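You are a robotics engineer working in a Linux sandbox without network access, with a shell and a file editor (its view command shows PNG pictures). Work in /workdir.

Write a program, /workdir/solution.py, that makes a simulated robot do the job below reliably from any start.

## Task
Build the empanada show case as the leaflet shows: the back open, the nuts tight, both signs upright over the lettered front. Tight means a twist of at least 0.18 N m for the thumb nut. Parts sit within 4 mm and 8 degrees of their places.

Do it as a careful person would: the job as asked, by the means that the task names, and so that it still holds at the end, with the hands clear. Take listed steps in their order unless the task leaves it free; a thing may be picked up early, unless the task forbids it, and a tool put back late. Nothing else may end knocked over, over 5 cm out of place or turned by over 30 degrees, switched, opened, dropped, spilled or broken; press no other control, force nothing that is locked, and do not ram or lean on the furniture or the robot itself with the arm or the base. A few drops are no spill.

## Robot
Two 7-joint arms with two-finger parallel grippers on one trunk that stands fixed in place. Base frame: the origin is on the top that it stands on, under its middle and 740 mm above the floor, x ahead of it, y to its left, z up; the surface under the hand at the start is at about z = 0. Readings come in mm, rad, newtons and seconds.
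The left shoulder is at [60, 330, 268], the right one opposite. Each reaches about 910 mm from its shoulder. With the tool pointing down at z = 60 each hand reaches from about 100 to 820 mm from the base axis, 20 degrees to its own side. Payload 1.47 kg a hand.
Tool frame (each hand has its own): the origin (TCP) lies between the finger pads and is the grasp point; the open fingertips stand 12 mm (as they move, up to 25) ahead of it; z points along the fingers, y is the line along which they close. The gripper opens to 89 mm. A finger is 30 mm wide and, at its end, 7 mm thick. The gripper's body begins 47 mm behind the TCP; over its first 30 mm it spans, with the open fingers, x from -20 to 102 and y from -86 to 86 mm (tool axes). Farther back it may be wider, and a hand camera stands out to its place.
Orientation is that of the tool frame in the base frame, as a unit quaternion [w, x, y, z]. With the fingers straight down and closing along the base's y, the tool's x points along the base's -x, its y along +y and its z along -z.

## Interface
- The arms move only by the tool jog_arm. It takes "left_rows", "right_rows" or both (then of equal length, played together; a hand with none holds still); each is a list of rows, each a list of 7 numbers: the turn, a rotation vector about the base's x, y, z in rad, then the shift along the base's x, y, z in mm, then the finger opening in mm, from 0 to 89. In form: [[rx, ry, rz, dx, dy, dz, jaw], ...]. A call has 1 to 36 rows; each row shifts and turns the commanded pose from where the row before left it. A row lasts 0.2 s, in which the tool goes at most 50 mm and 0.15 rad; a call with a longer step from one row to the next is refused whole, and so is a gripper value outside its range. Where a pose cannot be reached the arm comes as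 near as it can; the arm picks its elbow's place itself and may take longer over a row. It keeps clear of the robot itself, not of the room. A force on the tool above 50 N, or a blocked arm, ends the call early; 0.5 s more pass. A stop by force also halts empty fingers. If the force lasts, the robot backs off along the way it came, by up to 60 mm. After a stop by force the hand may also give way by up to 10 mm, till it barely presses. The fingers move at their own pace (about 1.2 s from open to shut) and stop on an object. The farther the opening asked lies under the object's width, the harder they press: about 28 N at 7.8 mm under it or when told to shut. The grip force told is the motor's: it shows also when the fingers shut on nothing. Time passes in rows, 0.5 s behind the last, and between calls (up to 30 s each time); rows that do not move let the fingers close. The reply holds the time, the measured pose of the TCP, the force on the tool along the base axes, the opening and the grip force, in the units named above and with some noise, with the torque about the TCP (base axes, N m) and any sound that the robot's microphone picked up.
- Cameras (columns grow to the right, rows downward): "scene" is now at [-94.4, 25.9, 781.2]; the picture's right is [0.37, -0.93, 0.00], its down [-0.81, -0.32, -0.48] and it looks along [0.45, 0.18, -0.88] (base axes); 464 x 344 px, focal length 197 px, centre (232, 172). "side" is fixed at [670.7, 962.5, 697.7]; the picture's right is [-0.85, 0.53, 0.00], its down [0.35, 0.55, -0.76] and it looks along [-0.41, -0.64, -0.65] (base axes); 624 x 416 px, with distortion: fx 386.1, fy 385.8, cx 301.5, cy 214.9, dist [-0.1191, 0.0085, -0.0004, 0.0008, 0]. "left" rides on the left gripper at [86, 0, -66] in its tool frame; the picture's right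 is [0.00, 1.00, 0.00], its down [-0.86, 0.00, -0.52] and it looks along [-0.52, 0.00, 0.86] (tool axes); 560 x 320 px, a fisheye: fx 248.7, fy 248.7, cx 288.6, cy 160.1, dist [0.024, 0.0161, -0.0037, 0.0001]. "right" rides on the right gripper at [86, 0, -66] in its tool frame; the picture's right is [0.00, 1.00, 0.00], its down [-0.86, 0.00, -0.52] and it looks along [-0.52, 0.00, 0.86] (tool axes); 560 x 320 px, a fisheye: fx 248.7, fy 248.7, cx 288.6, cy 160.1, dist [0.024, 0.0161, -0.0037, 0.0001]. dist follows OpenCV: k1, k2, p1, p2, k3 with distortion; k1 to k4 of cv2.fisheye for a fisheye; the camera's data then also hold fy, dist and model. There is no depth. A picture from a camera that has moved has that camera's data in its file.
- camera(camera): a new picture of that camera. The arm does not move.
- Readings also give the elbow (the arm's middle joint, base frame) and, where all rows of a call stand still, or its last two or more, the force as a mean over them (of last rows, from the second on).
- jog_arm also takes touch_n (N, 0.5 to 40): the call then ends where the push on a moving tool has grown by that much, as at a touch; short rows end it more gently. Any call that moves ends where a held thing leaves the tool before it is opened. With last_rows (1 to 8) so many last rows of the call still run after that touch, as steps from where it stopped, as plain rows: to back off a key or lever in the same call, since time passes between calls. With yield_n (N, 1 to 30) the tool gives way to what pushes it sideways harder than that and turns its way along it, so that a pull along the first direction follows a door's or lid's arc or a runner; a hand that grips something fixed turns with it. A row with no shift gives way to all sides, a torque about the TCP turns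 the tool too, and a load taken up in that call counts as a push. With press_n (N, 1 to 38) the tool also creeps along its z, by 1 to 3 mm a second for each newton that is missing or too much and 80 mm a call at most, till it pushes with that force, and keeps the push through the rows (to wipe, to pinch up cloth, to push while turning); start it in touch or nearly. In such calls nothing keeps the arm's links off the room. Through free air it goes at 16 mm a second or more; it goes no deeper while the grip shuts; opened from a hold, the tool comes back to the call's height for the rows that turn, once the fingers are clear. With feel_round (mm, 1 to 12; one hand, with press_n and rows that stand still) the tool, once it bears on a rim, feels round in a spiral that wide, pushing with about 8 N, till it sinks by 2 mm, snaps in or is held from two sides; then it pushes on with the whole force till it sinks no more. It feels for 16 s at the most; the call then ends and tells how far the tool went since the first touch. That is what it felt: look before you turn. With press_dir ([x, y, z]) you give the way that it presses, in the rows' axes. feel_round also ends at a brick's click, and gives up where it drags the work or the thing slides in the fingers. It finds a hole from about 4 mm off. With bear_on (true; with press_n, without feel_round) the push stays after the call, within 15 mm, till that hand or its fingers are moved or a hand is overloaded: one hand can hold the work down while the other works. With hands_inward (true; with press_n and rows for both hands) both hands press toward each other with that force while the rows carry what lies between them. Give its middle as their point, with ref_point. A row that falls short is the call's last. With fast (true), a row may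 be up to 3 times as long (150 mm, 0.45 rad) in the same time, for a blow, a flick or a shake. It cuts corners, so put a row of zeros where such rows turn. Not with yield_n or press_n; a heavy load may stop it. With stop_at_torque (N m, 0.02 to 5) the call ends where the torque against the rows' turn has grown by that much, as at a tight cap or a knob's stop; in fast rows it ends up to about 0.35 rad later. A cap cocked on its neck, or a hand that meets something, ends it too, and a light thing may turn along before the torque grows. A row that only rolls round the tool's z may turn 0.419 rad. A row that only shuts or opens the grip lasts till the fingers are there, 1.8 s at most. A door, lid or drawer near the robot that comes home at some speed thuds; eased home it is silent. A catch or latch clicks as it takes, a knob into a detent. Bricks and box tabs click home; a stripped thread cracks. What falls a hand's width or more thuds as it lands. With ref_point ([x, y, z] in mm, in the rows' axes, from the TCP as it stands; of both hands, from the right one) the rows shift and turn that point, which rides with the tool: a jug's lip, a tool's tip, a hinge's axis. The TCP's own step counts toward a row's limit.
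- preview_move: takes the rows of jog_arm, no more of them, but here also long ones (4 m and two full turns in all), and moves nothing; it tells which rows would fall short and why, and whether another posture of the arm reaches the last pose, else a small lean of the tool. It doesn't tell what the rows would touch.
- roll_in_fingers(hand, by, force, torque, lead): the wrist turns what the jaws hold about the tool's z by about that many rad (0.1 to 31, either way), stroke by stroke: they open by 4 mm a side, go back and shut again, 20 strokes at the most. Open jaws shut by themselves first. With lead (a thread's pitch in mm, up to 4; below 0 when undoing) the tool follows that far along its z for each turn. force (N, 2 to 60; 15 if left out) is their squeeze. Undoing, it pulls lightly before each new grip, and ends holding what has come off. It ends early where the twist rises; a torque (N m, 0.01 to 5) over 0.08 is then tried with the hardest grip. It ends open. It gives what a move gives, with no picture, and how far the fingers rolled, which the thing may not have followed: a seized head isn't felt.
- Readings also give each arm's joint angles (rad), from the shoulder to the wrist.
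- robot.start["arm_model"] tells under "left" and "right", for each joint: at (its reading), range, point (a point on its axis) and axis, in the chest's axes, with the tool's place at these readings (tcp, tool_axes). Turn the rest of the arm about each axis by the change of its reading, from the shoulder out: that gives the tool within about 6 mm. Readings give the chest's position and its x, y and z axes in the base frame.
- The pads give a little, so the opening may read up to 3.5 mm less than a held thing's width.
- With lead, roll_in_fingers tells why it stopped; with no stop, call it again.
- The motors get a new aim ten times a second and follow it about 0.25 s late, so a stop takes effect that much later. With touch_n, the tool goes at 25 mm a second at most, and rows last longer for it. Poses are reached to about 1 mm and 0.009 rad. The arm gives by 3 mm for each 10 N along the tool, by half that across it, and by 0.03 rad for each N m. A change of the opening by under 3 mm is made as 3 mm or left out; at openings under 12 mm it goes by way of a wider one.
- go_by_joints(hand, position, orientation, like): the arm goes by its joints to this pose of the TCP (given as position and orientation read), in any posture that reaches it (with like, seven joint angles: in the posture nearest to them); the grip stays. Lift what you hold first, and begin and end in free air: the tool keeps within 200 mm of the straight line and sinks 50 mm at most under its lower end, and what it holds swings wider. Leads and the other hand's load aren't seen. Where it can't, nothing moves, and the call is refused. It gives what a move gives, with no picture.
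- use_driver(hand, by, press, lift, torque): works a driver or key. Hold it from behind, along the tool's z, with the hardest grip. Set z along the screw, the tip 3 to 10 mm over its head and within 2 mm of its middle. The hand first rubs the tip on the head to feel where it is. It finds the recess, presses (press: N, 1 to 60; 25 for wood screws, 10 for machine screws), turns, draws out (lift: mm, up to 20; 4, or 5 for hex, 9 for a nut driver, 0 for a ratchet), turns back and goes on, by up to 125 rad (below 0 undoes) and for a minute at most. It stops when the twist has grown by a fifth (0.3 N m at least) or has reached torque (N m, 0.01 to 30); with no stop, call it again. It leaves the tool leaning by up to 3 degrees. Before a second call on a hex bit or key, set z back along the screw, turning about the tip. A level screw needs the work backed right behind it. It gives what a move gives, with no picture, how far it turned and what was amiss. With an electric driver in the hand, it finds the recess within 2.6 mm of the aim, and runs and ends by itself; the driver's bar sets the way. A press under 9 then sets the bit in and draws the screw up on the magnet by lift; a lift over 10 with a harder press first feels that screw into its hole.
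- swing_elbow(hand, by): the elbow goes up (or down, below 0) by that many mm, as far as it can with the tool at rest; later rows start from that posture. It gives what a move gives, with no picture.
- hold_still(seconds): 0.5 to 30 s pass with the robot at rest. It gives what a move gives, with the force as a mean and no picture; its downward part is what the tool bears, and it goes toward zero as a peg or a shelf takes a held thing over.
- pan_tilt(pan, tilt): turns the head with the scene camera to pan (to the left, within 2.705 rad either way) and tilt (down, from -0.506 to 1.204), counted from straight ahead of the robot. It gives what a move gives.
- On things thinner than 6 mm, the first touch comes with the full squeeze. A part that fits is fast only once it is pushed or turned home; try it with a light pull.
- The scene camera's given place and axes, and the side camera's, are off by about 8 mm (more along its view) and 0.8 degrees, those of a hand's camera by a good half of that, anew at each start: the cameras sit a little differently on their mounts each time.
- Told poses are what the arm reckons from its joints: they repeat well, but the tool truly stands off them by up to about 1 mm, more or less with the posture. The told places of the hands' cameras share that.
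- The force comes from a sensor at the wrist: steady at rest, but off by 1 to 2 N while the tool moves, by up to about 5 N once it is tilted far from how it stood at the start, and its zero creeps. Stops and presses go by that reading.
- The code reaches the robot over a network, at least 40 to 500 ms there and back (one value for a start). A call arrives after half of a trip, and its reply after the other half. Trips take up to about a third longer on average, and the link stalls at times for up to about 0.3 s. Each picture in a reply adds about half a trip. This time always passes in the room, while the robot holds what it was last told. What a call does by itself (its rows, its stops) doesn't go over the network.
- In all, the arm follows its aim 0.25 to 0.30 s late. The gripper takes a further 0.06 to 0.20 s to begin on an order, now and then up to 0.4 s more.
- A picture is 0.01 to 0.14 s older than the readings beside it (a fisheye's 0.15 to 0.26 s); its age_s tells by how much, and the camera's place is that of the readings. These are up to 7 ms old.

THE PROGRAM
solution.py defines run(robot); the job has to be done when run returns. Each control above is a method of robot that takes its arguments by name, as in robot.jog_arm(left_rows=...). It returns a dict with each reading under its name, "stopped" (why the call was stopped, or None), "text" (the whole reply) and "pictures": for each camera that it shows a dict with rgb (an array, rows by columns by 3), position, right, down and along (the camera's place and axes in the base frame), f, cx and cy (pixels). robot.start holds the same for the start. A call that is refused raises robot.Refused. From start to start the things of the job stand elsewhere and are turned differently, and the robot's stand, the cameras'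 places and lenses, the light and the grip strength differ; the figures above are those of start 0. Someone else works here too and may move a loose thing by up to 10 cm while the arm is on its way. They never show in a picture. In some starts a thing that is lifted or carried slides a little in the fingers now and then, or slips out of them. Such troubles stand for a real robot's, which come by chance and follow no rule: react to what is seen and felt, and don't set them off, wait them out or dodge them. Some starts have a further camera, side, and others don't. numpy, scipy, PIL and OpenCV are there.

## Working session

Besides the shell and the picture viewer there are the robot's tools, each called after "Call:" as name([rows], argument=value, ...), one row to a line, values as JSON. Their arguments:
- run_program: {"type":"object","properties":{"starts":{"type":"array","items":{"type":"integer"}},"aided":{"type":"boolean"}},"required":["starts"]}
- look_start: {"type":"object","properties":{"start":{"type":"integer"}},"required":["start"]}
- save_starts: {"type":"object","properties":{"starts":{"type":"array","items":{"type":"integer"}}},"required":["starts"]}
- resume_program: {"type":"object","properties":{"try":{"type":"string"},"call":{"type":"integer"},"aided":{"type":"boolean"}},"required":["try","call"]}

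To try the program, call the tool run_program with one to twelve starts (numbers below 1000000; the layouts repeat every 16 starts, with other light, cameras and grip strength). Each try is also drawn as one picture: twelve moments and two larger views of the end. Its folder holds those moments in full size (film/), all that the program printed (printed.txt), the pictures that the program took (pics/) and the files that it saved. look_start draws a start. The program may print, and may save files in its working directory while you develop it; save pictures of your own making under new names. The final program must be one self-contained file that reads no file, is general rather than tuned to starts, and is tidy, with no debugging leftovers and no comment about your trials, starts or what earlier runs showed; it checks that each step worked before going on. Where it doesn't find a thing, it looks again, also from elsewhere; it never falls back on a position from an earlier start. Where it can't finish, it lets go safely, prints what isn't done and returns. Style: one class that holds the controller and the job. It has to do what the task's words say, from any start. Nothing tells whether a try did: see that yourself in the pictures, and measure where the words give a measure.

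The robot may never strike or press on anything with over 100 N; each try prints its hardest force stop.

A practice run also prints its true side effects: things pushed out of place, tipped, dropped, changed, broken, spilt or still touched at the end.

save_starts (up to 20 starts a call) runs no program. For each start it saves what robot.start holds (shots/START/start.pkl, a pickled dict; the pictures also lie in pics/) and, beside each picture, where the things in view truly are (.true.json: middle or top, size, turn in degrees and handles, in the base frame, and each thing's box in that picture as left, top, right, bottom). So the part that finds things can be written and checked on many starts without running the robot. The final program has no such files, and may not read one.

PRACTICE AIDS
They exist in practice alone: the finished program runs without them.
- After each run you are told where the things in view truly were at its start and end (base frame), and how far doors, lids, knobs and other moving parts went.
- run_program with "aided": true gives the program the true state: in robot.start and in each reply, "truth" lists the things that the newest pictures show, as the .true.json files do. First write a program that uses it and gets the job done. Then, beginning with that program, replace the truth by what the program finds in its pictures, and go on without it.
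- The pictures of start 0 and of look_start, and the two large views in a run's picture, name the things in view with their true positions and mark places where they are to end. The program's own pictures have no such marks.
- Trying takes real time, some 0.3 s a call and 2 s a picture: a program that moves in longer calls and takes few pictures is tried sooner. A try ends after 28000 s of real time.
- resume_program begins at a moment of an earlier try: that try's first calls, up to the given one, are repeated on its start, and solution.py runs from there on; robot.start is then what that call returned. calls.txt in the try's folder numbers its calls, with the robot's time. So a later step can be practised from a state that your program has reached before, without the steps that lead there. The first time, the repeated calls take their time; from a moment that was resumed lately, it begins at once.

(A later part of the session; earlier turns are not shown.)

```bash
cd /workdir && cat mk.sh && cat ed.py && wc -l src/* && cat src/a_head.py
```

```text
#!/bin/bash
# mk.sh [final | python expression for ONLY] [experiment file]
cd /workdir; cat src/a_head.py src/b_move.py src/b_see.py src/c_*.py > solution.py
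if [ "$1" != final ]; then cat src/dev.py >> solution.py; echo "ONLY = ${1:-None}" >> solution.py; [ -n "$2" ] && cat $2 >> solution.py; fi
python3 -m py_compile solution.py && wc -l solution.py
def sub(f, a, b):
    s = open('/workdir/src/'+f+'.py').read(); assert s.count(a) == 1, (f, a, s.count(a)); open('/workdir/src/'+f+'.py', 'w').write(s.replace(a, b))
def span(f, a, z, b):
    """replace from a up to (not including) z"""
    s = open('/workdir/src/'+f+'.py').read(); assert s.count(a) == 1, (f, a, s.count(a)); i = s.index(a); j = s.index(z, i + 1) if z else len(s)
    open('/workdir/src/'+f+'.py', 'w').write(s[:i] + b + s[j:])
  419 src/a_head.py
  247 src/b_move.py
  260 src/b_see.py
  205 src/c_find.py
  198 src/c_hand.py
  287 src/c_job.py
  155 src/dev.py
 1771 total
"""Builds the empanada show case.

Things are found in the pictures of a hand camera: roughly by colour and shape on
a plan of the table, then exactly by fitting their edges. Lengths are in mm and
angles in degrees. Poses are 4 x 4 matrices in the robot's base frame. A thing's
own frame lies in the middle of its underside, with x along its length; the case
has its lettered front towards its -y.
"""
import itertools
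from contextlib import suppress
from types import SimpleNamespace

import cv2
import numpy as np
from numpy.linalg import inv, norm
from scipy.ndimage import gaussian_filter
from scipy.optimize import least_squares
from scipy.spatial.transform import Rotation

# Half length, half width and height.
SIZE = {
    'base': (120, 80, 27), 'roof': (120, 80, 8), 'tray': (75, 42.5, 20),
    'tea light': (19, 19, 16), 'nut': (13, 13, 13), 'post': (12, 12, 120),
    'long pane': (94.5, 2, 118), 'short pane': (54.5, 2, 118),
    'black sign': (28, 3, 44), 'yellow sign': (28, 3, 44),
    'post rack': (113.5, 20, 8), 'pane rack': (109, 56, 8), 'sign rack': (39, 39.5, 8),
}
COUNT = {'tea light': 2, 'post': 4, 'short pane': 2, 'nut': 4}
ROUND = ('tea light', 'nut')
PANES = ('long pane', 'short pane')
SIGNS = ('black sign', 'yellow sign')
RACKS = {
    'pane rack': [('long pane', 0, 45), ('short pane', 45, 0), ('short pane', -45, -45)],
    'post rack': [('post', x, 0) for x in (-90, -30, 30, 90)],
    'sign rack': [('yellow sign', 0, 24), ('black sign', 0, -24)],
}
RODS = [(102, -62), (102, 62), (-102, 62), (-102, -62)]
RINGS = (-28, 28)
HOLDERS = {'black sign': (-42, -52), 'yellow sign': (42, -52)}
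HANDLE = 4  # how far the roof's handle lies behind its middle
DECK, LEDGE, EAVES, ROOF_TOP, HOLDER_TOP, ROD_TOP = 27, 53, 147, 155, 166, 167  # heights of the case
COLLAR = 4  # height of the narrow foot of a nut
PITCH = 1.0  # of the rods' thread
TIGHT = 0.24  # N m

# Height of the TCP over the thing's underside, its width there, and the opening to come with.
GRASP = {
    'tea light': (31, 38, 58), 'tray': (16.5, 85, 89), 'post': (105, 24, 42),
    'long pane': (105, 4, 24), 'short pane': (105, 4, 24), 'roof': (37, 20, 46),
    'nut': (28.5, 26, 46), 'black sign': (46, 6, 24), 'yellow sign': (46, 6, 24),
}
SEARCH = (0, 1.2, -1.2, 2.4, -2.4, 0.6, -0.6, 3.6, -3.6)  # sideways offsets at which a slot is tried
CRUISE = 315  # height at which the TCP crosses the table
SURVEY = [(400, 560, 180), (300, 400, 90), (400, 300, 180), (300, 200, -90),
          (220, -20, -90), (300, -170, 180), (380, 0, 180)]  # x, y and yaw of the hand

# Colour contrasts that mark an edge; ANY takes every change of colour.
RED, WARM, YELLOW, DARK, BLACK, ANY = (1, -.5, -.5), (1, 0, -1), (.3, .7, -1), (-.5, -.5, 0), (-1.3, 0, .8), (0, 0, 0)

DOWN = np.diag([-1.0, 1.0, -1.0, 1.0])  # the tool with its fingers straight down
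TABLE = ((0, -360), (640, 720))  # the area in which things are sought
BENCH = ((210, -180), (360, 560))  # the area in which things may be set down


class Trouble(Exception):
    """A step did not go as planned."""


class OutOfReach(Trouble):
    """The arm could not follow."""


class Thing(SimpleNamespace):
    """A part or a rack: its kind, its pose, and its slot (rack, x, y) if it stands in one."""

    def __init__(self, kind, where, slot=None):
        super().__init__(kind=kind, where=where, slot=slot)

    @property
    def astray(self):
        """Whether it is neither in its rack nor, if it has none, upright on the table."""
        if self.kind in ('post', *PANES, *SIGNS):
            return not self.slot
        return norm(self.where[2] - [0, 0, 1, 0]) > 0.01


def pose(x=0, y=0, z=0, roll=0, pitch=0, yaw=0):
    """A shift and a turn, the latter given as a rotation vector."""
    matrix = np.eye(4)
    matrix[:3, :3] = cv2.Rodrigues(np.radians([float(roll), pitch, yaw]))[0]
    matrix[:3, 3] = x, y, z
    return matrix


def at(frame, points):
    return np.asarray(points, float) @ frame[:3, :3].T + frame[:3, 3]


def heading(frame):
    return np.degrees(np.arctan2(frame[1, 0], frame[0, 0]))


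def slant(frame):
    """How far a frame's z is from the upright, up or down."""
    return np.degrees(np.arccos(min(1, abs(frame[2, 2]))))


def apart(a, b):
    """Distance of two poses in plan."""
    return norm(a[:2, 3] - b[:2, 3])


def difference(a, b):
    """The shift and the rotation vector that lead from pose a to pose b."""
    return np.r_[b[:3, 3] - a[:3, 3], Rotation.from_matrix(b[:3, :3] @ a[:3, :3].T).as_rotvec(degrees=True)]


def between(a, b, share):
    change = share * difference(a, b)
    result = pose(0, 0, 0, *change[3:]) @ a
    result[:3, 3] = a[:3, 3] + change[:3]
    return result


def nearest(poses, other):
    return min(poses, key=lambda where: norm(difference(where, other)[3:]))


def halves(kind):
    return np.multiply(SIZE[kind], (1, 1, 0.5))


def middle(kind, where):
    return where @ pose(z=halves(kind)[2])


def flipped(kind, where):
    """The pose of a thing turned upside down in its place."""
    return where @ pose(z=SIZE[kind][2], roll=180)


def turns(kind):
    """The turns about the upright after which a thing has the same outline."""
    return range(0, 360, 15 if kind in ROUND else 90 if kind in ('post', 'sign rack') else 180)


def ramp(value, zero, one):
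    return np.clip((value - zero) / (one - zero), 0, 1)


def fingertip(opening):
    """How far the fingertips stand ahead of the TCP."""
    return np.interp(opening, (0, 26, 38, 60, 89), (24.7, 25.2, 24.2, 21.0, 12.2))


def block(low, high, step):
    """Points that fill a box."""
    axes = [np.linspace(a, b, int(np.ceil((b - a) / step)) + 1) for a, b in zip(low, high)]
    return np.stack(np.meshgrid(*axes), -1).reshape(-1, len(axes))


def hand_points(opening):
    """Points that fill the hand and its camera, in the tool's frame."""
    gap, tip = opening / 2, fingertip(opening)
    finger = np.vstack([block((-15, gap, tip - 14), (15, gap + 8, tip), 6),
                        block((-15, gap, tip - 40), (15, gap + 16, tip - 14), 8),
                        block((-15, gap, -47), (15, gap + 44, tip - 42), 8)])
    boxes = [((-22, -42 - gap, -77), (22, 42 + gap, -47)), ((-42, -58, -250), (42, 58, -77)),
             ((70, -17, -100), (115, 17, -47)), ((-57, -20, -135), (100, 20, -77))]
    return np.vstack([finger, finger * [1, -1, 1], *(block(low, high, 10) for low, high in boxes)])


def bulk(kind):
    """Upright boxes that hold a thing: rows of x, y, half length, half width and height."""
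    boxes = [(0, 0, *SIZE[kind])]
    if kind == 'base':
        boxes += [(x, y, 3, 3, ROD_TOP) for x, y in RODS] + [(x, 0, 12, 48, LEDGE + 9) for x in (-70, 70)]
    if kind == 'roof':
        boxes += [(0, HANDLE, 28, 10, 34)] + [(x, y, 32, 7, 19) for x, y in HOLDERS.values()]
    if kind == 'tray':
        boxes = [(0, 0, 75, 42.5, 2)] + [box for k in (1, -1) for box in ((71 * k, 0, 4, 42.5, 20), (0, 38.5 * k, 75, 4, 20))]
    for part, x, y in RACKS.get(kind, []):
        boxes += [(x, y, 3, 3, 26) if part == 'post' else (x, y, SIZE[part][0] + 7, 9, 26 if part in PANES else 20)]
    return boxes


def corners(kind):
    """The corners of a thing, about its middle."""
    return halves(kind) * list(itertools.product((-1, 1), repeat=3))


def rested(kind, where):
    """A measured pose, made level and put on the table if it is as good as that."""
    centre = middle(kind, where)
    axis = abs(centre[2, :3]).argmax()
    x, y, _ = np.degrees(centre[:3, axis] * np.sign(centre[2, axis]))
    level = pose(*centre[:3, 3], roll=y, pitch=-x) @ pose(*-centre[:3, 3]) @ centre
    if abs(at(level, corners(kind)) - at(centre, corners(kind)))[:, 2].max() > 4:
        return where
    if level[2, 3] < halves(kind)[axis] + 4:
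        level[2, 3] = halves(kind)[axis]
    return level @ pose(z=-halves(kind)[2])


def pinches(kind, where, leans):
    """Tool poses that take a post or a sign by its flanks near its top, leaning by some angles from its upright.

    One corner of the fingertips reaches nearly across the thing. A post has two tops.
    """
    if kind == 'post':
        height, depth, tip, ends, sides = 98, 9, 25, (where, flipped(kind, where)), turns(kind)
    else:
        height, depth, tip, ends, sides = 37, 2.5, 21.5, (where,), (90, 270)
    return [end @ pose(z=height, yaw=turn) @ pose(-side * depth, pitch=side * lean) @ pose(15 * side, 0, tip) @ DOWN
            if lean <= 90 else end @ pose(z=height - 30, yaw=turn) @ pose(-side * depth, pitch=side * lean) @ pose(-15 * side, 0, tip) @ DOWN
            for end in ends for turn in sides for side in (1, -1) for lean in leans]


def rim_pinches(kind, where, lean, inset):
    """Tool poses that take a round thing by its rim, leaning by an angle from its upright.

    Its middle lies inside the fingertips' corner that is away from the camera, by an inset.
    """
    centre = where @ pose(z=(SIZE[kind][2] + COLLAR * (kind == 'nut')) / 2)
    spin = np.degrees(np.arctan2(where[2, 1], where[2, 0]))  # keeps the fingers' closing line level
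    return [centre @ pose(yaw=spin + turn) @ pose(pitch=-lean) @ pose(inset - 16, 0, 27 - 1.25 * inset) @ DOWN
            for turn in (turns(kind) if slant(where) < 45 else (0, 180))]


def edge_bites(kind, where):
    """Places at which a pane can be taken and then stood upright.

    Each is the pane's pose with that edge as its top, a frame on the edge with z towards the hand and y on the
    upper side, the turn of the hand that keeps its camera off the pane, and how far the hand is from square.
    """
    half, _, height = SIZE[kind]
    places = [(x, height, 0, 0) for x in np.linspace(17 - half, half - 17, 7)]
    for k in (1, -1):
        places += [(k * x, height, k * lean, lean) for x in (0, half / 2, half - 12) for lean in (22, 45)]
        places += [(k * half, height - down, k * 55, 35) for down in (15, 40)]
    bites = []
    for end in (where, flipped(kind, where)):
        end = end @ pose(yaw=180 * (end[2, 1] < 0))
        bites += [(end, end @ pose(x, 0, z, pitch=lean), side, askew)
                  for x, z, lean, askew in places for side in (0, 180) if lean * (side - 90) <= 0]
    return bites


def moved(frame, edges):
    return np.c_[at(frame, edges[:, :3]), edges[:, 3:6] @ frame[:3, :3].T, edges[:, 6:]]


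# An edge is a row of point, direction and contrast, with the thing on its left.

def line(a, b, count, contrast=ANY):
    a, b = np.array(a, float), np.array(b, float)
    share = (np.arange(count)[:, None] + 0.5) / count
    return np.hstack([a + share * (b - a), np.tile([*(b - a) / norm(b - a), *contrast], (count, 1))])


def circle(x, y, z, radius, count, contrast=ANY):
    angle = np.linspace(0, 2 * np.pi, count, endpoint=False)
    c, s, o = np.cos(angle), np.sin(angle), np.zeros(count)
    return np.c_[x + radius * c, y + radius * s, z + o, -s, c, o, np.tile(contrast, (count, 1))]


def rounded(edges, radius, eye):
    """The outline, seen from the eye, of edges that are rounded by a radius."""
    outward = np.cross(edges[:, 3:6], eye - edges[:, :3])
    return np.c_[edges[:, :3] + radius * outward / norm(outward, axis=1)[:, None], edges[:, 3:]]


def tube(axis, radius, eye):
    return rounded(np.vstack([axis, axis * [1, 1, 1, -1, -1, -1, 1, 1, 1]]), radius, eye)


def rim(half_x, half_y, top, inset, step, contrast=ANY, foot=None, eye=None, x=0, y=0):
    """The sides of a rectangle; with a foot, those that face the eye are taken down there."""
    sides = []
    for normal, out, half in (((1, 0), half_x, half_y), ((0, 1), half_y, half_x),
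                              ((-1, 0), half_x, half_y), ((0, -1), half_y, half_x)):
        centre = np.array([x + out * normal[0], y + out * normal[1], top], float)
        if foot is not None and (eye - centre)[:2] @ normal > 0:
            centre[2] = foot
        along = np.array([-normal[1], normal[0], 0]) * max(half - inset, 0.5)
        sides.append(line(centre - along, centre + along, max(2, int(2 * norm(along) / step)), contrast))
    return np.vstack(sides)


def flanks(half_x, half_y, low, high, count, eye, contrast=ANY):
    """The two upright edges that bound a box as seen from the eye."""
    feet = np.array(list(itertools.product((-half_x, half_x), (-half_y, half_y))))
    sight = (feet - eye[:2]) @ [1, 1j]
    bearing = np.angle(sight / -(eye[0] + 1j * eye[1]))
    left, right = feet[bearing.argmax()], feet[bearing.argmin()]
    return np.vstack([line((*left, high), (*left, low), count, contrast),
                      line((*right, low), (*right, high), count, contrast)])


def trim(kind):
    """The red lines on a pane: left, right, top and bottom."""
    x = SIZE[kind][0] - 13.6
    return np.vstack([line((side, 0, 20), (side, 0, 98), 16, RED) for side in (-x, x)]
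                     + [line((6 - x, 0, z), (x - 6, 0, z), 24, RED) for z in (109.5, 8.5)])


def silhouette(kind, eye, contrast):
    """The edges that bound a box-shaped thing as seen from the eye."""
    edges = []
    for shift in range(3):
        frame = pose(z=SIZE[kind][2] / 2)
        frame[:3, :3] = np.roll(np.eye(3), shift, 1)
        a, b, c = np.roll(halves(kind), shift)
        edges.append(moved(frame, flanks(a, b, -0.9 * c, 0.9 * c, int(c / 3) + 1, at(inv(frame), eye), contrast)))
    return np.vstack(edges)


def drum(radius, low, high, count, eye):
    """The edges of a cylinder that show from an eye."""
    ends = []
    for z, shows in ((high, eye[2] > high), (low, eye[2] < low)):
        end = circle(0, 0, z, radius - 0.3 * shows, count)
        facing = ((eye - end[:, :3]) * end[:, :3])[:, :2].sum(1) > 0
        ends.append(end if shows else end[facing][::2])
    return np.vstack(ends)


def outline(kind, eye, fallen):
    """The edges of a thing that show from an eye, both in the thing's frame."""
    if kind == 'ring':
        return tube(circle(0, 0, 3, 21.9, 20, YELLOW), 2.2, eye)
    if kind == 'rod':
        return tube(line((0, 0, 60), (0, 0, 150), 14), 2.8, eye)
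    if kind == 'rod tip':
        return np.vstack([tube(line((0, 0, 155), (0, 0, 165), 5), 2.8, eye), circle(0, 0, ROD_TOP, 2.5, 8)])
    half_x, half_y, height = SIZE[kind]
    if kind == 'base':
        bound = rim(half_x - 2.8, half_y - 2.8, height - 2.8, 28, 4, RED, 3.8, eye)
        facing = bound[bound[:, 2] < 10, :]
        brow = np.c_[facing[:, :2] + 1.8 * facing[:, [4, 3]] * [1, -1], np.full(len(facing), height - 0.7), facing[:, 3:]]
        return np.vstack([rounded(bound, 2.8, eye), brow])
    if kind == 'roof':
        return np.vstack([rounded(rim(half_x - 0.5, half_y - 0.5, height - 0.5, 4, 5, WARM, 0.5, eye), 0.5, eye)]
                         + [rim(28.7, 3.6, HOLDER_TOP - EAVES, 1.5, 3, DARK, x=x, y=y) for x, y in HOLDERS.values()])
    if kind in RACKS:
        return rim(half_x, half_y, height, 4, 4, WARM, 0, eye)
    if kind == 'tray':
        sides, bends = rim(73.8, 41, height - 0.2, 8, 5, DARK), circle(0, 0, height - 0.2, 6.5, 48, DARK)
        bends[:, :2] += np.sign(bends[:, :2]) * [67.3, 34.5]
        wall_shows = np.cross(sides[:, 3:6], eye - sides[:, :3])[:, 2] > 0.05 * eye[2]
        return np.vstack([sides[wall_shows], bends[np.arange(48) % 12 > 0]])
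    if kind in ROUND:
        low = COLLAR * (kind == 'nut')
        edges = [drum(half_x, low, height, 40, eye)]
        if fallen:
            edges.append(tube(line((0, 0, low), (0, 0, height), 4), half_x, eye))
        if kind == 'nut' and eye[2] > height:
            edges.append(circle(0, 0, height, 3, 16))
        if kind == 'nut' and eye[2] < 0:
            edges += [circle(0, 0, 0, 2.7, 12), drum(6, 0, low, 16, eye)]
        return np.vstack(edges)
    if kind == 'post' and fallen:
        slot = np.vstack([line((12, y, 5), (12, y, height - 5), 8) for y in (-3.2, 3.2)])
        return np.vstack([moved(pose(yaw=turn), slot) for turn in turns(kind) if at(pose(yaw=-turn), eye)[0] > 0.4 * norm(eye[:2])]
                         + [silhouette(kind, eye, ANY)])
    if kind == 'post':
        quarter = np.vstack([line((11.7, -11, height), (11.7, -4, height), 4),
                             line((11.7, 4, height), (11.7, 11, height), 4),
                             line((11, -3.2, height), (8, -3.2, height), 2),
                             line((8, 3.2, height), (11, 3.2, height), 2),
                             line((6.8, -2.5, height), (6.8, 2.5, height), 2),
                             line((3.7, 2.8, height), (3.7, -2.8, height), 3)])
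        return np.vstack([moved(pose(yaw=turn), quarter) for turn in turns(kind)]
                         + [flanks(11.8, 11.8, 4, height - 4, 16, eye)])
    if kind in PANES:
        return tube(trim(kind)[:None if fallen else -24], 2.2, eye)
    contrast = YELLOW if kind == 'yellow sign' else BLACK
    if fallen:
        return silhouette(kind, eye, contrast)
    top = rim(half_x - 0.3, half_y - 0.3, height, 1, 2.5, contrast)
    far = np.cross(top[:, 3:6], eye - top[:, :3])[:, 2] > 0
    return np.vstack([top[far], flanks(half_x - 0.2, half_y - 0.2, 14, height - 2, 12, eye, contrast)])


def stencil(kind):
    """How a thing looks from above: rows of (tint, height, weight, points in plan)."""
    half_x, half_y, height = SIZE[kind]
    margin = 8 if kind in ROUND else 14
    points = block((-half_x - margin, -half_y - margin), (half_x + margin, half_y + margin), margin / 10)
    if kind in ROUND:
        beyond = norm(points, axis=1) - half_x
    else:
        beyond = (abs(points) - [half_x, half_y]).max(1)
    inside, around = points[beyond < -1], points[(beyond > 3) & (beyond < margin)]
    if kind == 'tea light':
        return [('ring', height, 0.8, points[abs(beyond) < 1]), ('cream', height, 0.4, inside),
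                ('cream', height, -0.4, around), ('warm', height, -1, inside), ('dark', height, -0.5, inside)]
    if kind == 'nut':
        return [('ring', height, 0.5, points[abs(beyond) < 1]), ('yellow', height, 0.6, inside),
                ('warm', height, -0.8, around)]
    tint = {'base': 'red', 'tray': 'dark'}.get(kind, 'wood')
    rows = [(tint, height, 1, inside), (tint, height, -1, around)]
    if kind == 'roof':
        front = block((-74, -59), (74, -45), 1)
        rows += [('yellow', 19, 0.3, front), ('yellow', 19, -0.3, -front)]
    return rows


def cloud(kind):
    """How a thing looks in space: its tint, and points about its middle that have that tint and that have not."""
    if kind in PANES:
        inside = trim(kind)[::2, :3] - [0, 0, halves(kind)[2]]
        return 'trim', inside, np.vstack([inside[::2] * 0.75, inside[1::2] * 1.25])
    half = halves(kind)
    spread = (half + 14) * (half > half.min() if kind != 'post' else 1)  # a flat thing counts as its middle plane
    points = np.random.default_rng(0).uniform(-spread, spread, (3000, 3))
    beyond = norm(points, axis=1) - half[0] if kind in ROUND else np.where(spread, abs(points) - half, -99).max(1)
    tint = {'post': 'ribbed', 'black sign': 'black', 'tray': 'dark', 'roof': 'wood'}.get(kind, 'yellow')
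    return tint, points[(-12 < beyond) & (beyond < -2)][:50], points[(3 < beyond) & (beyond < 12)][:70]
```

```bash
cd /workdir && cat src/b_move.py
```

```text
class Builder:
    """Does the job with the left hand; the right one stays out of the way."""

    def __init__(self, robot):
        self.robot = robot
        self.reading = dict(robot.start)
        self.mount = np.eye(4)  # the camera's true place, seen from the told one
        self.white = None  # the camera's colour cast
        self.case = None  # pose of the base
        self.loose, self.built = [], []  # things on the table, and on the case in its frame
        self.held = self.hold = None  # the thing in the hand, and its pose in the tool's frame
        self.width, self.opening = 0, 89  # the width of what the fingers last took, and the opening that frees it
        self.cruise = CRUISE
        self.tried = []  # poses of the tool that the present step has used
        self.use('left')

    # ---------------------------------------------------------------- moving

    def use(self, hand):
        self.hand, self.model = hand, self.robot.start['arm_model'][hand]
        self.shoulder = np.add(self.robot.start['chest position'], self.model['point'][0])
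        self.aim, self.jaw = self.tool(), min(self.read('width'), 89)

    def call(self, control, **arguments):
        reply = getattr(self.robot, control)(**arguments)
        self.reading.update(reply)
        return reply

    def read(self, name):
        return self.reading[f'{self.hand}_{name}']

    def tool(self):
        """The measured pose of the tool."""
        tool = pose(*self.read('position'))
        tool[:3, :3] = Rotation.from_quat(np.roll(self.read('orientation'), -1)).as_matrix()
        return tool

    def rows(self, path, jaws):
        changes = [difference(a, b) for a, b in zip([self.aim, *path], path)]
        return [np.r_[np.radians(c[3:]), c[:3], jaw].tolist() for c, jaw in zip(changes, jaws)]

    def follow(self, path, jaws=None, **options):
        """Leads the tool through a path of one pose a row; tells whether nothing stopped it."""
        jaws = jaws or [self.jaw] * len(path)
        for first in range(0, len(path), 36):
            start, part = self.aim, path[first:first + 36]
            reply = self.call('jog_arm', **{f'{self.hand}_rows': self.rows(part, jaws[first:])}, **options)
            self.aim, self.jaw = part[-1], jaws[first + len(part) - 1]
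            short = 'out of reach' in reply['text']
            if "on the row's line" in reply['text']:
                passed = [between(a, b, k / 20) for a, b in zip([start, *part], part) for k in range(21)]
                self.aim = min(passed, key=lambda where: norm(difference(where, self.tool())))
            elif reply['stopped'] or short or 'press_n' in options:
                self.aim = self.tool()
            if self.held and not self.gripping():
                kind, self.held = self.held.kind, None
                self.loose.append(Thing(kind, pose(z=1) @ self.aim @ self.hold))
                raise Trouble(f'the {kind} left the fingers')
            if short:
                raise OutOfReach('the arm could not reach')
            if reply['stopped']:
                return False
        return True

    def straight(self, target, step):
        change = difference(self.aim, target)
        count = int(max(norm(change[:3]) / step, norm(change[3:]) / min(step, 8))) + 1
        return [between(self.aim, target, (k + 1) / count) for k in range(count)]

    def lead(self, target, step, **options):
        """Moves straight; an arm that falls short gets more tries to find a place for its elbow."""
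        for _ in range(2):
            with suppress(OutOfReach):
                return self.follow(self.straight(target, step), **options)
        return self.follow(self.straight(target, step), **options)

    def move(self, target, step=40):
        """Moves straight through free air."""
        for _ in range(2):
            if not self.lead(target, step):
                raise Trouble('the hand met something')
            miss = difference(target, self.tool())
            if norm(miss[:3]) < 2 and norm(miss[3:]) < 1:
                return
            self.aim = self.tool()  # a press has left the commanded pose elsewhere

    def touch(self, target, force=3, step=3):
        """Moves slowly and straight; tells whether the tool touched something on its way."""
        return not self.lead(target, step, touch_n=force)

    def feel(self, radius):
        """Feels round for the way in, pressing down."""
        self.follow([self.aim] * 3, press_n=8, feel_round=radius)

    def grip(self, opening):
        self.follow([self.aim], [float(np.clip(opening, 0, 89))])

    def gripping(self):
        return -2.5 < self.read('width') - self.width < 2

    def backed(self, tool):
        """The tool drawn back along its fingers and up to cruising height."""
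        tool = tool @ pose(z=np.clip((self.cruise - tool[2, 3]) / tool[2, 2], -160, 0))
        return pose(z=max(0, self.cruise - tool[2, 3])) @ tool

    def polar(self, tool):
        """A pose as bearing and distance from the shoulder, height, and twist of the wrist."""
        x, y = tool[:2, 3] - self.shoulder[:2]
        bearing, yaw = np.degrees([np.arctan2(y, x), np.arctan2(-tool[0, 1], tool[1, 1])])
        return np.array([bearing, np.hypot(x, y), tool[2, 3], (yaw - bearing) % 360 - 180])

    def upright(self, bearing, distance, height, twist):
        return (pose(*self.shoulder[:2], yaw=bearing) @ pose(distance, 0, height, yaw=twist + 180)) @ DOWN

    def posture(self, target):
        """Joint angles for a pose, with the elbow over the line from shoulder to hand if the wrist allows it."""
        points, axes = np.array(self.model['point']), np.array(self.model['axis'])
        home = pose(*self.model['tcp'])
        home[:3, :3] = np.transpose(self.model['tool_axes'])

        def miss(angles):
            arm = pose(*self.robot.start['chest position'])
            for turn, point, axis in zip(np.degrees(angles - self.model['at']), points, axes):
                arm = arm @ pose(*point, *turn * axis) @ pose(*-point)
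            return np.r_[((arm @ home - target) / [1, 1, 1, 300]).ravel(), angles[2] / 30, max(0, abs(angles[6]) - 2.9)]

        bearing, _, _, twist = np.radians(self.polar(target))
        return least_squares(miss, [bearing * axes[0, 2], 0, 0, 1.8, 0, 1.4, twist * axes[6, 2]]).x

    def rise(self):
        """Draws the hand back to cruising height, if need be towards the middle of the table."""
        for share in (0, 0.2, 0.5):
            if self.aim[2, 3] < self.cruise - 3:
                target = self.backed(self.aim)
                target[:2, 3] += share * (np.mean(TABLE, 0) - target[:2, 3])
                with suppress(OutOfReach):
                    self.move(target)

    def sweep(self, target, shares):
        """Poses on a way round the shoulder to a target, at shares of that way."""
        start, end = self.polar(self.aim), self.polar(target)
        leans = inv(self.upright(*start)) @ self.aim, inv(self.upright(*end)) @ target
        return [self.upright(*start + share * (end - start)) @ between(*leans, share) for share in shares]

    def travel(self, target):
        """Rises, then crosses the table to a high pose: by the joints, or with a load in an even sweep."""
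        self.rise()
        if not self.held:
            turn = np.roll(Rotation.from_matrix(target[:3, :3]).as_quat(), 1)
            with suppress(self.robot.Refused):
                stopped = self.call('go_by_joints', hand=self.hand, position=target[:3, 3].tolist(),
                                    orientation=turn.tolist(), like=self.posture(target).tolist())['stopped']
                self.aim = self.tool() if stopped else target
                if not stopped:
                    return
        coarse = self.sweep(target, np.linspace(0, 1, 11))
        pace = max(max(norm(change[:3]) / 46, norm(change[3:]) / 8) for change in map(difference, coarse, coarse[1:]))
        speeds = np.r_[0.3, 0.7, np.ones(max(0, int(10 * pace))), 0.7, 0.3]
        if not self.follow(self.sweep(target, np.cumsum(speeds) / speeds.sum())):
            raise Trouble('the hand met something')

    # ---------------------------------------------------------------- choosing poses

    def things(self, ignore=None):
        """The kind and pose of all that is known."""
        return ([(thing.kind, thing.where) for thing in self.loose if thing is not ignore]
                + [(thing.kind, self.case @ thing.where) for thing in self.built] + [('base', self.case)])

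    def fellows(self, kind):
        return [(other, where) for other, where in self.things() if other == kind]

    @staticmethod
    def gaps(points, things):
        """How far each of some points keeps from some things."""
        gaps = np.full(len(points), 99.0)
        for kind, where in things:
            if norm(np.clip(where[:3, 3], points.min(0), points.max(0)) - where[:3, 3]) < 250:
                local = at(inv(where), points)
                for x, y, half_x, half_y, top in bulk(kind):
                    gaps = np.minimum(gaps, (abs(local - [x, y, top / 2]) - [half_x, half_y, top / 2]).max(1))
        return gaps

    def room(self, points, ignore=None):
        return self.gaps(points, self.things(ignore)).min()

    def berth(self, points):
        """About how far each of some points keeps from the robot's shoulders and its mast."""
        x, y, z = self.shoulder
        columns = ((x, y, 50, 0, z + 60), (x + 12, y, 61, 0, 30), (x, -y, 64, 0, z),
                   (x, -y, 125, z - 90, z + 130), (0, 0, 25, 0, 800), (20, 0, 55, 0, 115))
        return np.min([np.max([norm(points[:, :2] - [x, y], axis=1) - radius, low - points[:, 2], points[:, 2] - high], 0)
                       for x, y, radius, low, high in columns], 0)

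    def wrist(self, tool):
        """About where the hand ends, where the wrist bends, and a point of the forearm."""
        end = at(tool, [0, 0, -247])
        inward = np.r_[self.shoulder[:2] - end[:2], 0]
        across = inward - tool[:3, 2] * (inward @ tool[:3, 2])
        bend = end + 76 * across / norm(across)
        return np.array([end, bend, bend + 80 * inward / norm(inward) + [0, 0, 50]])

    def strain(self, tool):
        """How ill a pose suits the arm, in the same coin as millimetres of missing room."""
        reach = norm(self.wrist(tool)[1] - self.shoulder)
        twist = abs(self.polar(tool)[3])
        return max(0, 165 - reach) + max(0, reach - 630) * 2 + max(0, twist - 140) + 40 * (twist > 165)

    def ranked(self, tools, opening, ignore=None, worst=999):
        """The poses that leave the hand room, best first.

        Good ones are easy for the arm, upright, not tried yet, and keep away from the leaflet behind the things.
        """
        hand, rated = hand_points(opening), []
        for tool in sorted((tool for tool in tools if tool[2, 2] < -0.47), key=self.strain)[:240]:
            back, high = tool @ pose(z=-50), self.backed(tool)
            way = [tool] if slant(tool) < 3 else [tool, back, between(back, high, 0.35)]
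            points = np.vstack([at(where, hand) for where in way])
            x, y, z = points.T
            room = min(self.room(points, ignore), self.room(self.wrist(tool), ignore) - 60) if z.min() > 0 else -9
            if room > -1:
                room = min(room, self.berth(points).min())
                rated.append((max(0, 20 - room) + 4 * max(0, 4 - room) + max(map(self.strain, [*way, high]))
                              + sum(max(0, 35 - norm(difference(tool, other)) / 2) for other in self.tried)
                              + 12 * (slant(tool) > 8) + slant(tool) / 5 + ((x - 0.3 * z - 400)[y < 330].max(initial=0) / 35) ** 2
                              + abs(self.polar(tool)[3] - self.polar(self.aim)[3]) / 120, tool))
        return [tool for cost, tool in sorted(rated, key=lambda pair: pair[0]) if cost < worst]

    def reachable(self, stops, path=()):
        """Tells whether the tool can follow a path and then go straight to each of some poses."""
        starts = [[self.aim, *path][-1], *stops]
        path = [*path, *(between(a, b, share) for a, b in zip(starts, stops) for share in np.linspace(0, 1, 9)[1:])]
        rows = self.rows(path, itertools.repeat(self.jaw))
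        return 'every row is in reach' in self.call('preview_move', **{f'{self.hand}_rows': rows})['text']

    def go_over(self, tools, opening, ignore=None, lift=0):
        """Brings the hand high over the best of some poses that it can reach and leave, and returns that pose."""
        for rank, tool in enumerate(self.ranked(tools, opening, ignore)[:60]):
            high = pose(z=self.cruise - tool[2, 3]) @ tool if self.held else self.backed(tool)
            stops = [tool, pose(z=lift) @ tool, self.backed(pose(z=lift) @ tool)]
            with suppress(OutOfReach):
                if rank < 2 or self.reachable(stops, self.sweep(high, np.linspace(0.1, 1, 10))):
                    self.travel(high)
                    if self.reachable(stops):
                        return tool
        raise OutOfReach('the arm could not reach')
```

```bash
cd /workdir && cat src/c_hand.py
```

```text
    # ---------------------------------------------------------------- taking and setting down

    def grasps(self, thing):
        """The ways to take a thing, in groups, of which the first that has one within reach is used."""
        kind, where = thing.kind, thing.where
        if kind in ROUND and where[2, 2] < -0.7:  # it is righted in two goes, with a rest on its rim
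            return rim_pinches(kind, where, 120, 3.5), *self.grasps(Thing(kind, flipped(kind, where)))
        if kind in ROUND and where[2, 2] < 0.7:
            return [rim_pinches(kind, where, lean, inset) for lean, inset in ((-78, 4.5), (-90, 5), (90, 7))]
        if kind in SIGNS and slant(where) > 50 or where[2, 2] < -0.5:
            return pinches(kind, where, (37, 45, 53)), pinches(kind, where, (90, 75, 110, 130))
        grasps = [where @ pose(0, HANDLE * (kind == 'roof'), GRASP[kind][0], yaw=turn) for turn in turns(kind)]
        if kind in ROUND and (thing.astray or self.cramped(where, thing) > 0):  # lean about the low corner of the fingertips
            grasps += [grasp @ pose(z=(15 - shift) * np.sin(np.radians(lean)) - 26.5, pitch=side * lean) @ pose(-shift * side, 0, 25)
                       for grasp in grasps for lean, shift in ((12, 8), (22, 8), (30, 8), (28, 3), (42, 13), (54, 15)) for side in (1, -1)]
        grasps = [grasp @ DOWN for grasp in grasps]
        if kind != 'post':
            return grasps,
        groups = grasps + pinches(kind, where, (30, 42, 54)), pinches(kind, where, (90, 72))
        return groups if thing.astray else (grasps, *groups)

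    def approach(self, groups, opening, thing, lift):
        for tools in groups:
            with suppress(OutOfReach):
                self.tried.append(self.go_over(tools, opening, thing, lift))
                self.jaw = self.opening = opening
                return self.tried[-1]
        raise OutOfReach(f'the hand finds no way to the {thing.kind}')

    def shut_on(self, thing, width):
        self.width = width
        self.grip(width - 9)
        if not self.gripping():
            raise Trouble(f'the fingers missed the {thing.kind}')
        self.held, self.loose = thing, [other for other in self.loose if other is not thing]

    def take(self, thing):
        """Picks a thing up, looking at it from high up and from close by."""
        kind = thing.kind
        height, width, opening = GRASP[kind]
        by_edges = kind in SIGNS and thing.where[2, 2] < np.cos(np.radians(50))
        if by_edges:
            width, opening = 2 * SIZE[kind][0], 2 * SIZE[kind][0] + 9
        lift = 0 if kind in ROUND else 26  # straight up, out of its rack
        tool = self.approach(self.grasps(thing), opening, thing, lift)
        if kind == 'post' and tool[:3, 2] @ thing.where[:3, 2] > 0:
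            thing.where = flipped(kind, thing.where)
        grasp = inv(thing.where) @ tool
        hover = pose(z=height - max(top for *_, top in bulk(kind)) - 40)
        for close in (False, True):
            axis = thing.where[:3, 2]
            self.track_loose(thing, close)
            if axis @ thing.where[:3, 2] < 0:
                return self.take(thing)
            self.move(thing.where @ grasp @ hover)
        if self.touch(pose(z=3 * by_edges) @ thing.where @ grasp, 5, 5):
            raise Trouble(f'the fingers met something at the {kind}')
        if by_edges and self.touch(pose(z=-6.5) @ self.aim, 1.5, 1):  # down to what it lies on
            self.move(pose(z=1.5) @ self.aim)
        self.shut_on(thing, width)
        missed = (inv(self.tool()) @ thing.where @ grasp)[0, 3]  # the fingers centre it the other way
        self.hold = pose(missed, grasp[:3, 1] @ grasp[:3, 3] * (kind in ROUND)) @ inv(grasp)
        self.move(pose(z=lift) @ self.aim if lift else self.aim @ pose(z=-22), 6)
        self.rise()

    def scoop(self, pane):
        """Takes a fallen pane by an edge; if it lies flat, the hand pinches it aslant and tips it up into line."""
        kind, width = pane.kind, GRASP[pane.kind][1]

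        def around(edge, side, tilt, depth):
            """The tool with an edge so deep between the fingers, steeper than the pane by a tilt."""
            return edge @ pose(roll=-tilt) @ pose(0, depth * np.tan(np.radians(tilt)) / 2, 25 - depth, yaw=side) @ DOWN

        for tilt, depth, play in ((0, 32, 16), (0, 22, 7), (18, 24, 4), (33, 18, 3.5), (46, 14, 3)):
            bites = [bite for bite in edge_bites(kind, pane.where) if tilt < 20 or bite[3] < 40]
            tools = [around(edge, side, tilt, depth) for _, edge, side, _ in bites]
            opening = (width + depth * np.sin(np.radians(tilt))) / np.cos(np.radians(tilt)) + 2 * play
            with suppress(OutOfReach):
                tool = self.approach([tools], opening, pane, 60)
                break
        else:
            raise OutOfReach(f'the hand finds no way to the {kind}')
        where, edge, side, _ = bites[[other is tool for other in tools].index(True)]
        self.move(tool @ pose(z=-45))
        if self.touch(tool, 3, 3):
            raise Trouble(f'the fingers met something at the {kind}')
        if tilt:
            hinge = edge @ pose(z=at(inv(edge) @ middle(kind, where), corners(kind))[:, 2].min())
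            self.grip(0)
            if not self.follow([around(hinge @ pose(roll=-tipped) @ inv(hinge) @ edge, side, tilt - tipped, depth)
                                for tipped in np.linspace(0, tilt, 2 + tilt // 3)]):
                raise Trouble(f'the {kind} would not tip up')
        self.shut_on(pane, width)
        self.hold = inv(around(edge, side, 0, depth)) @ where
        self.cruise = CRUISE + 85  # it may hang by a corner
        self.move(pose(z=30) @ self.aim, 6)
        self.rise()

    def regrip(self):
        """Stands the held pane on the table between loosened fingers, and brings them to the middle of its top edge."""
        self.stand()
        pane, self.held, self.cruise = self.held, None, CRUISE
        _, width, self.opening = GRASP[pane.kind]
        self.loose.append(pane)
        self.grip(13)
        self.move(nearest(self.grasps(pane)[0], self.aim), 6)
        self.shut_on(pane, width)
        self.hold = inv(self.aim) @ pane.where
        self.rise()

    def release(self):
        """Lets go and draws the hand back."""
        self.held = None
        self.grip(self.opening)
        self.move(self.aim @ pose(z=-30), 15)
        self.rise()

    def fetch(self, kind):
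        """Takes a thing of a kind, a stray one first, and changes the grasp till the fingers point along its upright."""
        if not self.stock(kind):
            raise Trouble(f'no {kind} is in sight')
        thing = min(self.stock(kind), key=lambda thing: apart(thing.where, self.case) - 1000 * thing.astray)
        if kind in PANES and thing.astray:
            self.scoop(thing)
            return self.regrip()
        for _ in range(7):
            unsure = kind == 'nut' and thing.astray  # which way up it is shows only on the table
            self.take(thing)
            if self.hold[2, 2] < -0.995 and not unsure:
                return
            self.set_down()
        raise Trouble(f'the {kind} could not be taken from above')

    def cramped(self, spot, ignore=None):
        """How ill a spot on the table suits an upright hand, also once the case stands at its full height."""
        beside = (abs(at(inv(self.case), spot[:3, 3])[:2]) - SIZE['base'][:2]).max()
        low, high = at(spot, [[0, 0, 0]]), at(spot, [[0, 0, 95], [0, 0, 250]])
        return (max(0, 45 - self.room(low, ignore)) + max(0, 75 - min(self.room(high, ignore), *self.berth(high), beside))
                + self.strain(self.upright(*self.polar(spot)[:2], 30, 0)))

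    def free_spots(self, kind, rest):
        """Poses on open patches of the table: near the hand, and if possible right of the case, out of the panes' way."""
        spots = [pose(x, y) for x, y in block(*BENCH, 30)]
        spots.sort(key=lambda spot: 30 * self.cramped(spot) + apart(spot, self.aim) + 400 * (spot[1, 3] > self.case[1, 3]))
        spots = [spot @ pose(yaw=turn) @ rest for spot in spots[:20] for turn in range(0, 360, 45)]
        spots = (spot for spot in spots if self.room(at(middle(kind, spot), block(-halves(kind), halves(kind), 15))) > 12)
        if rest[2, 2] < 0.7:  # it is to be taken from there with a leaning hand
            spots = (spot for spot in spots if self.ranked(self.grasps(Thing(kind, spot))[0], 60, worst=45))
        return list(itertools.islice(spots, 32))

    def free_nuts(self):
        """Moves the nuts away from the arm's foot and from the case, while the hand can still lean over that."""
        def cost(nut):
            return 100 * sum(apart(nut.where, tool) < 20 for tool in self.tried) - self.polar(nut.where)[1]

        for _ in range(4):
            nuts = [nut for nut in self.stock('nut') if nut.astray or self.cramped(nut.where, nut) > 20]
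            if nuts:
                self.take(min(nuts, key=cost))
                self.set_down()

    def stand(self, slot=None):
        """Stands the held thing in a slot or on a free patch of the table, or lays it there if it is held from the side.

        A wide thing that lay level goes back to where it was.
        """
        thing, kind, rest = self.held, self.held.kind, pose()
        if self.hold[2, 2] > 0.7:
            rest = flipped(kind, rest)
        elif self.hold[2, 2] > -0.45:
            x, y = -self.hold[2, :2] / norm(self.hold[2, :2])
            tips_up = kind in ROUND and self.hold[0, 2] > 0  # it stands up by itself from a small tilt
            tilt = np.degrees(np.arccos(-self.hold[2, 2])) - 61 if tips_up else 90
            rest = pose(z=np.interp(tilt, (0, 45), halves(kind)[:0:-1]), roll=tilt * y, pitch=-tilt * x) @ pose(z=-halves(kind)[2])
        if slot:
            rack, x, y = slot
            spots = [self.stock(rack)[0].where @ pose(x, y, SIZE[rack][2], yaw=turn) for turn in turns(kind)]
        else:
            spots = [thing.where] * (kind in ('tray', 'roof') and not thing.astray) or self.free_spots(kind, rest)
        tools = [spot @ inv(self.hold) for spot in spots]
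        raised = pose(z=max(0, 1 - at(tools[0], hand_points(self.width))[:, 2].min()) if tools else 0)  # for the fingertips
        tool = self.go_over([raised @ tool for tool in tools], self.opening)
        self.move(pose(z=45) @ tool)
        if slot:
            self.enter(SIZE[rack][2] + 10)
        if not self.touch(pose(z=-20) @ tool, 2, 4):
            raise Trouble(f'the {kind} met no table')
        thing.where, thing.slot = inv(raised) @ tool @ self.hold, slot
        if 0.7 < rest[2, 2] < 1:
            thing.where = pose(*middle(kind, thing.where)[:2, 3])

    def set_down(self):
        """Puts the held thing aside; a pane, which can't stand by itself, goes into its rack."""
        slots = [('pane rack', x, y) for kind, x, y in RACKS['pane rack'] if kind == self.held.kind]
        self.stand(next((slot for slot in slots if all(slot != thing.slot for thing in self.loose)), None))
        self.loose.append(self.held)
        self.release()
```

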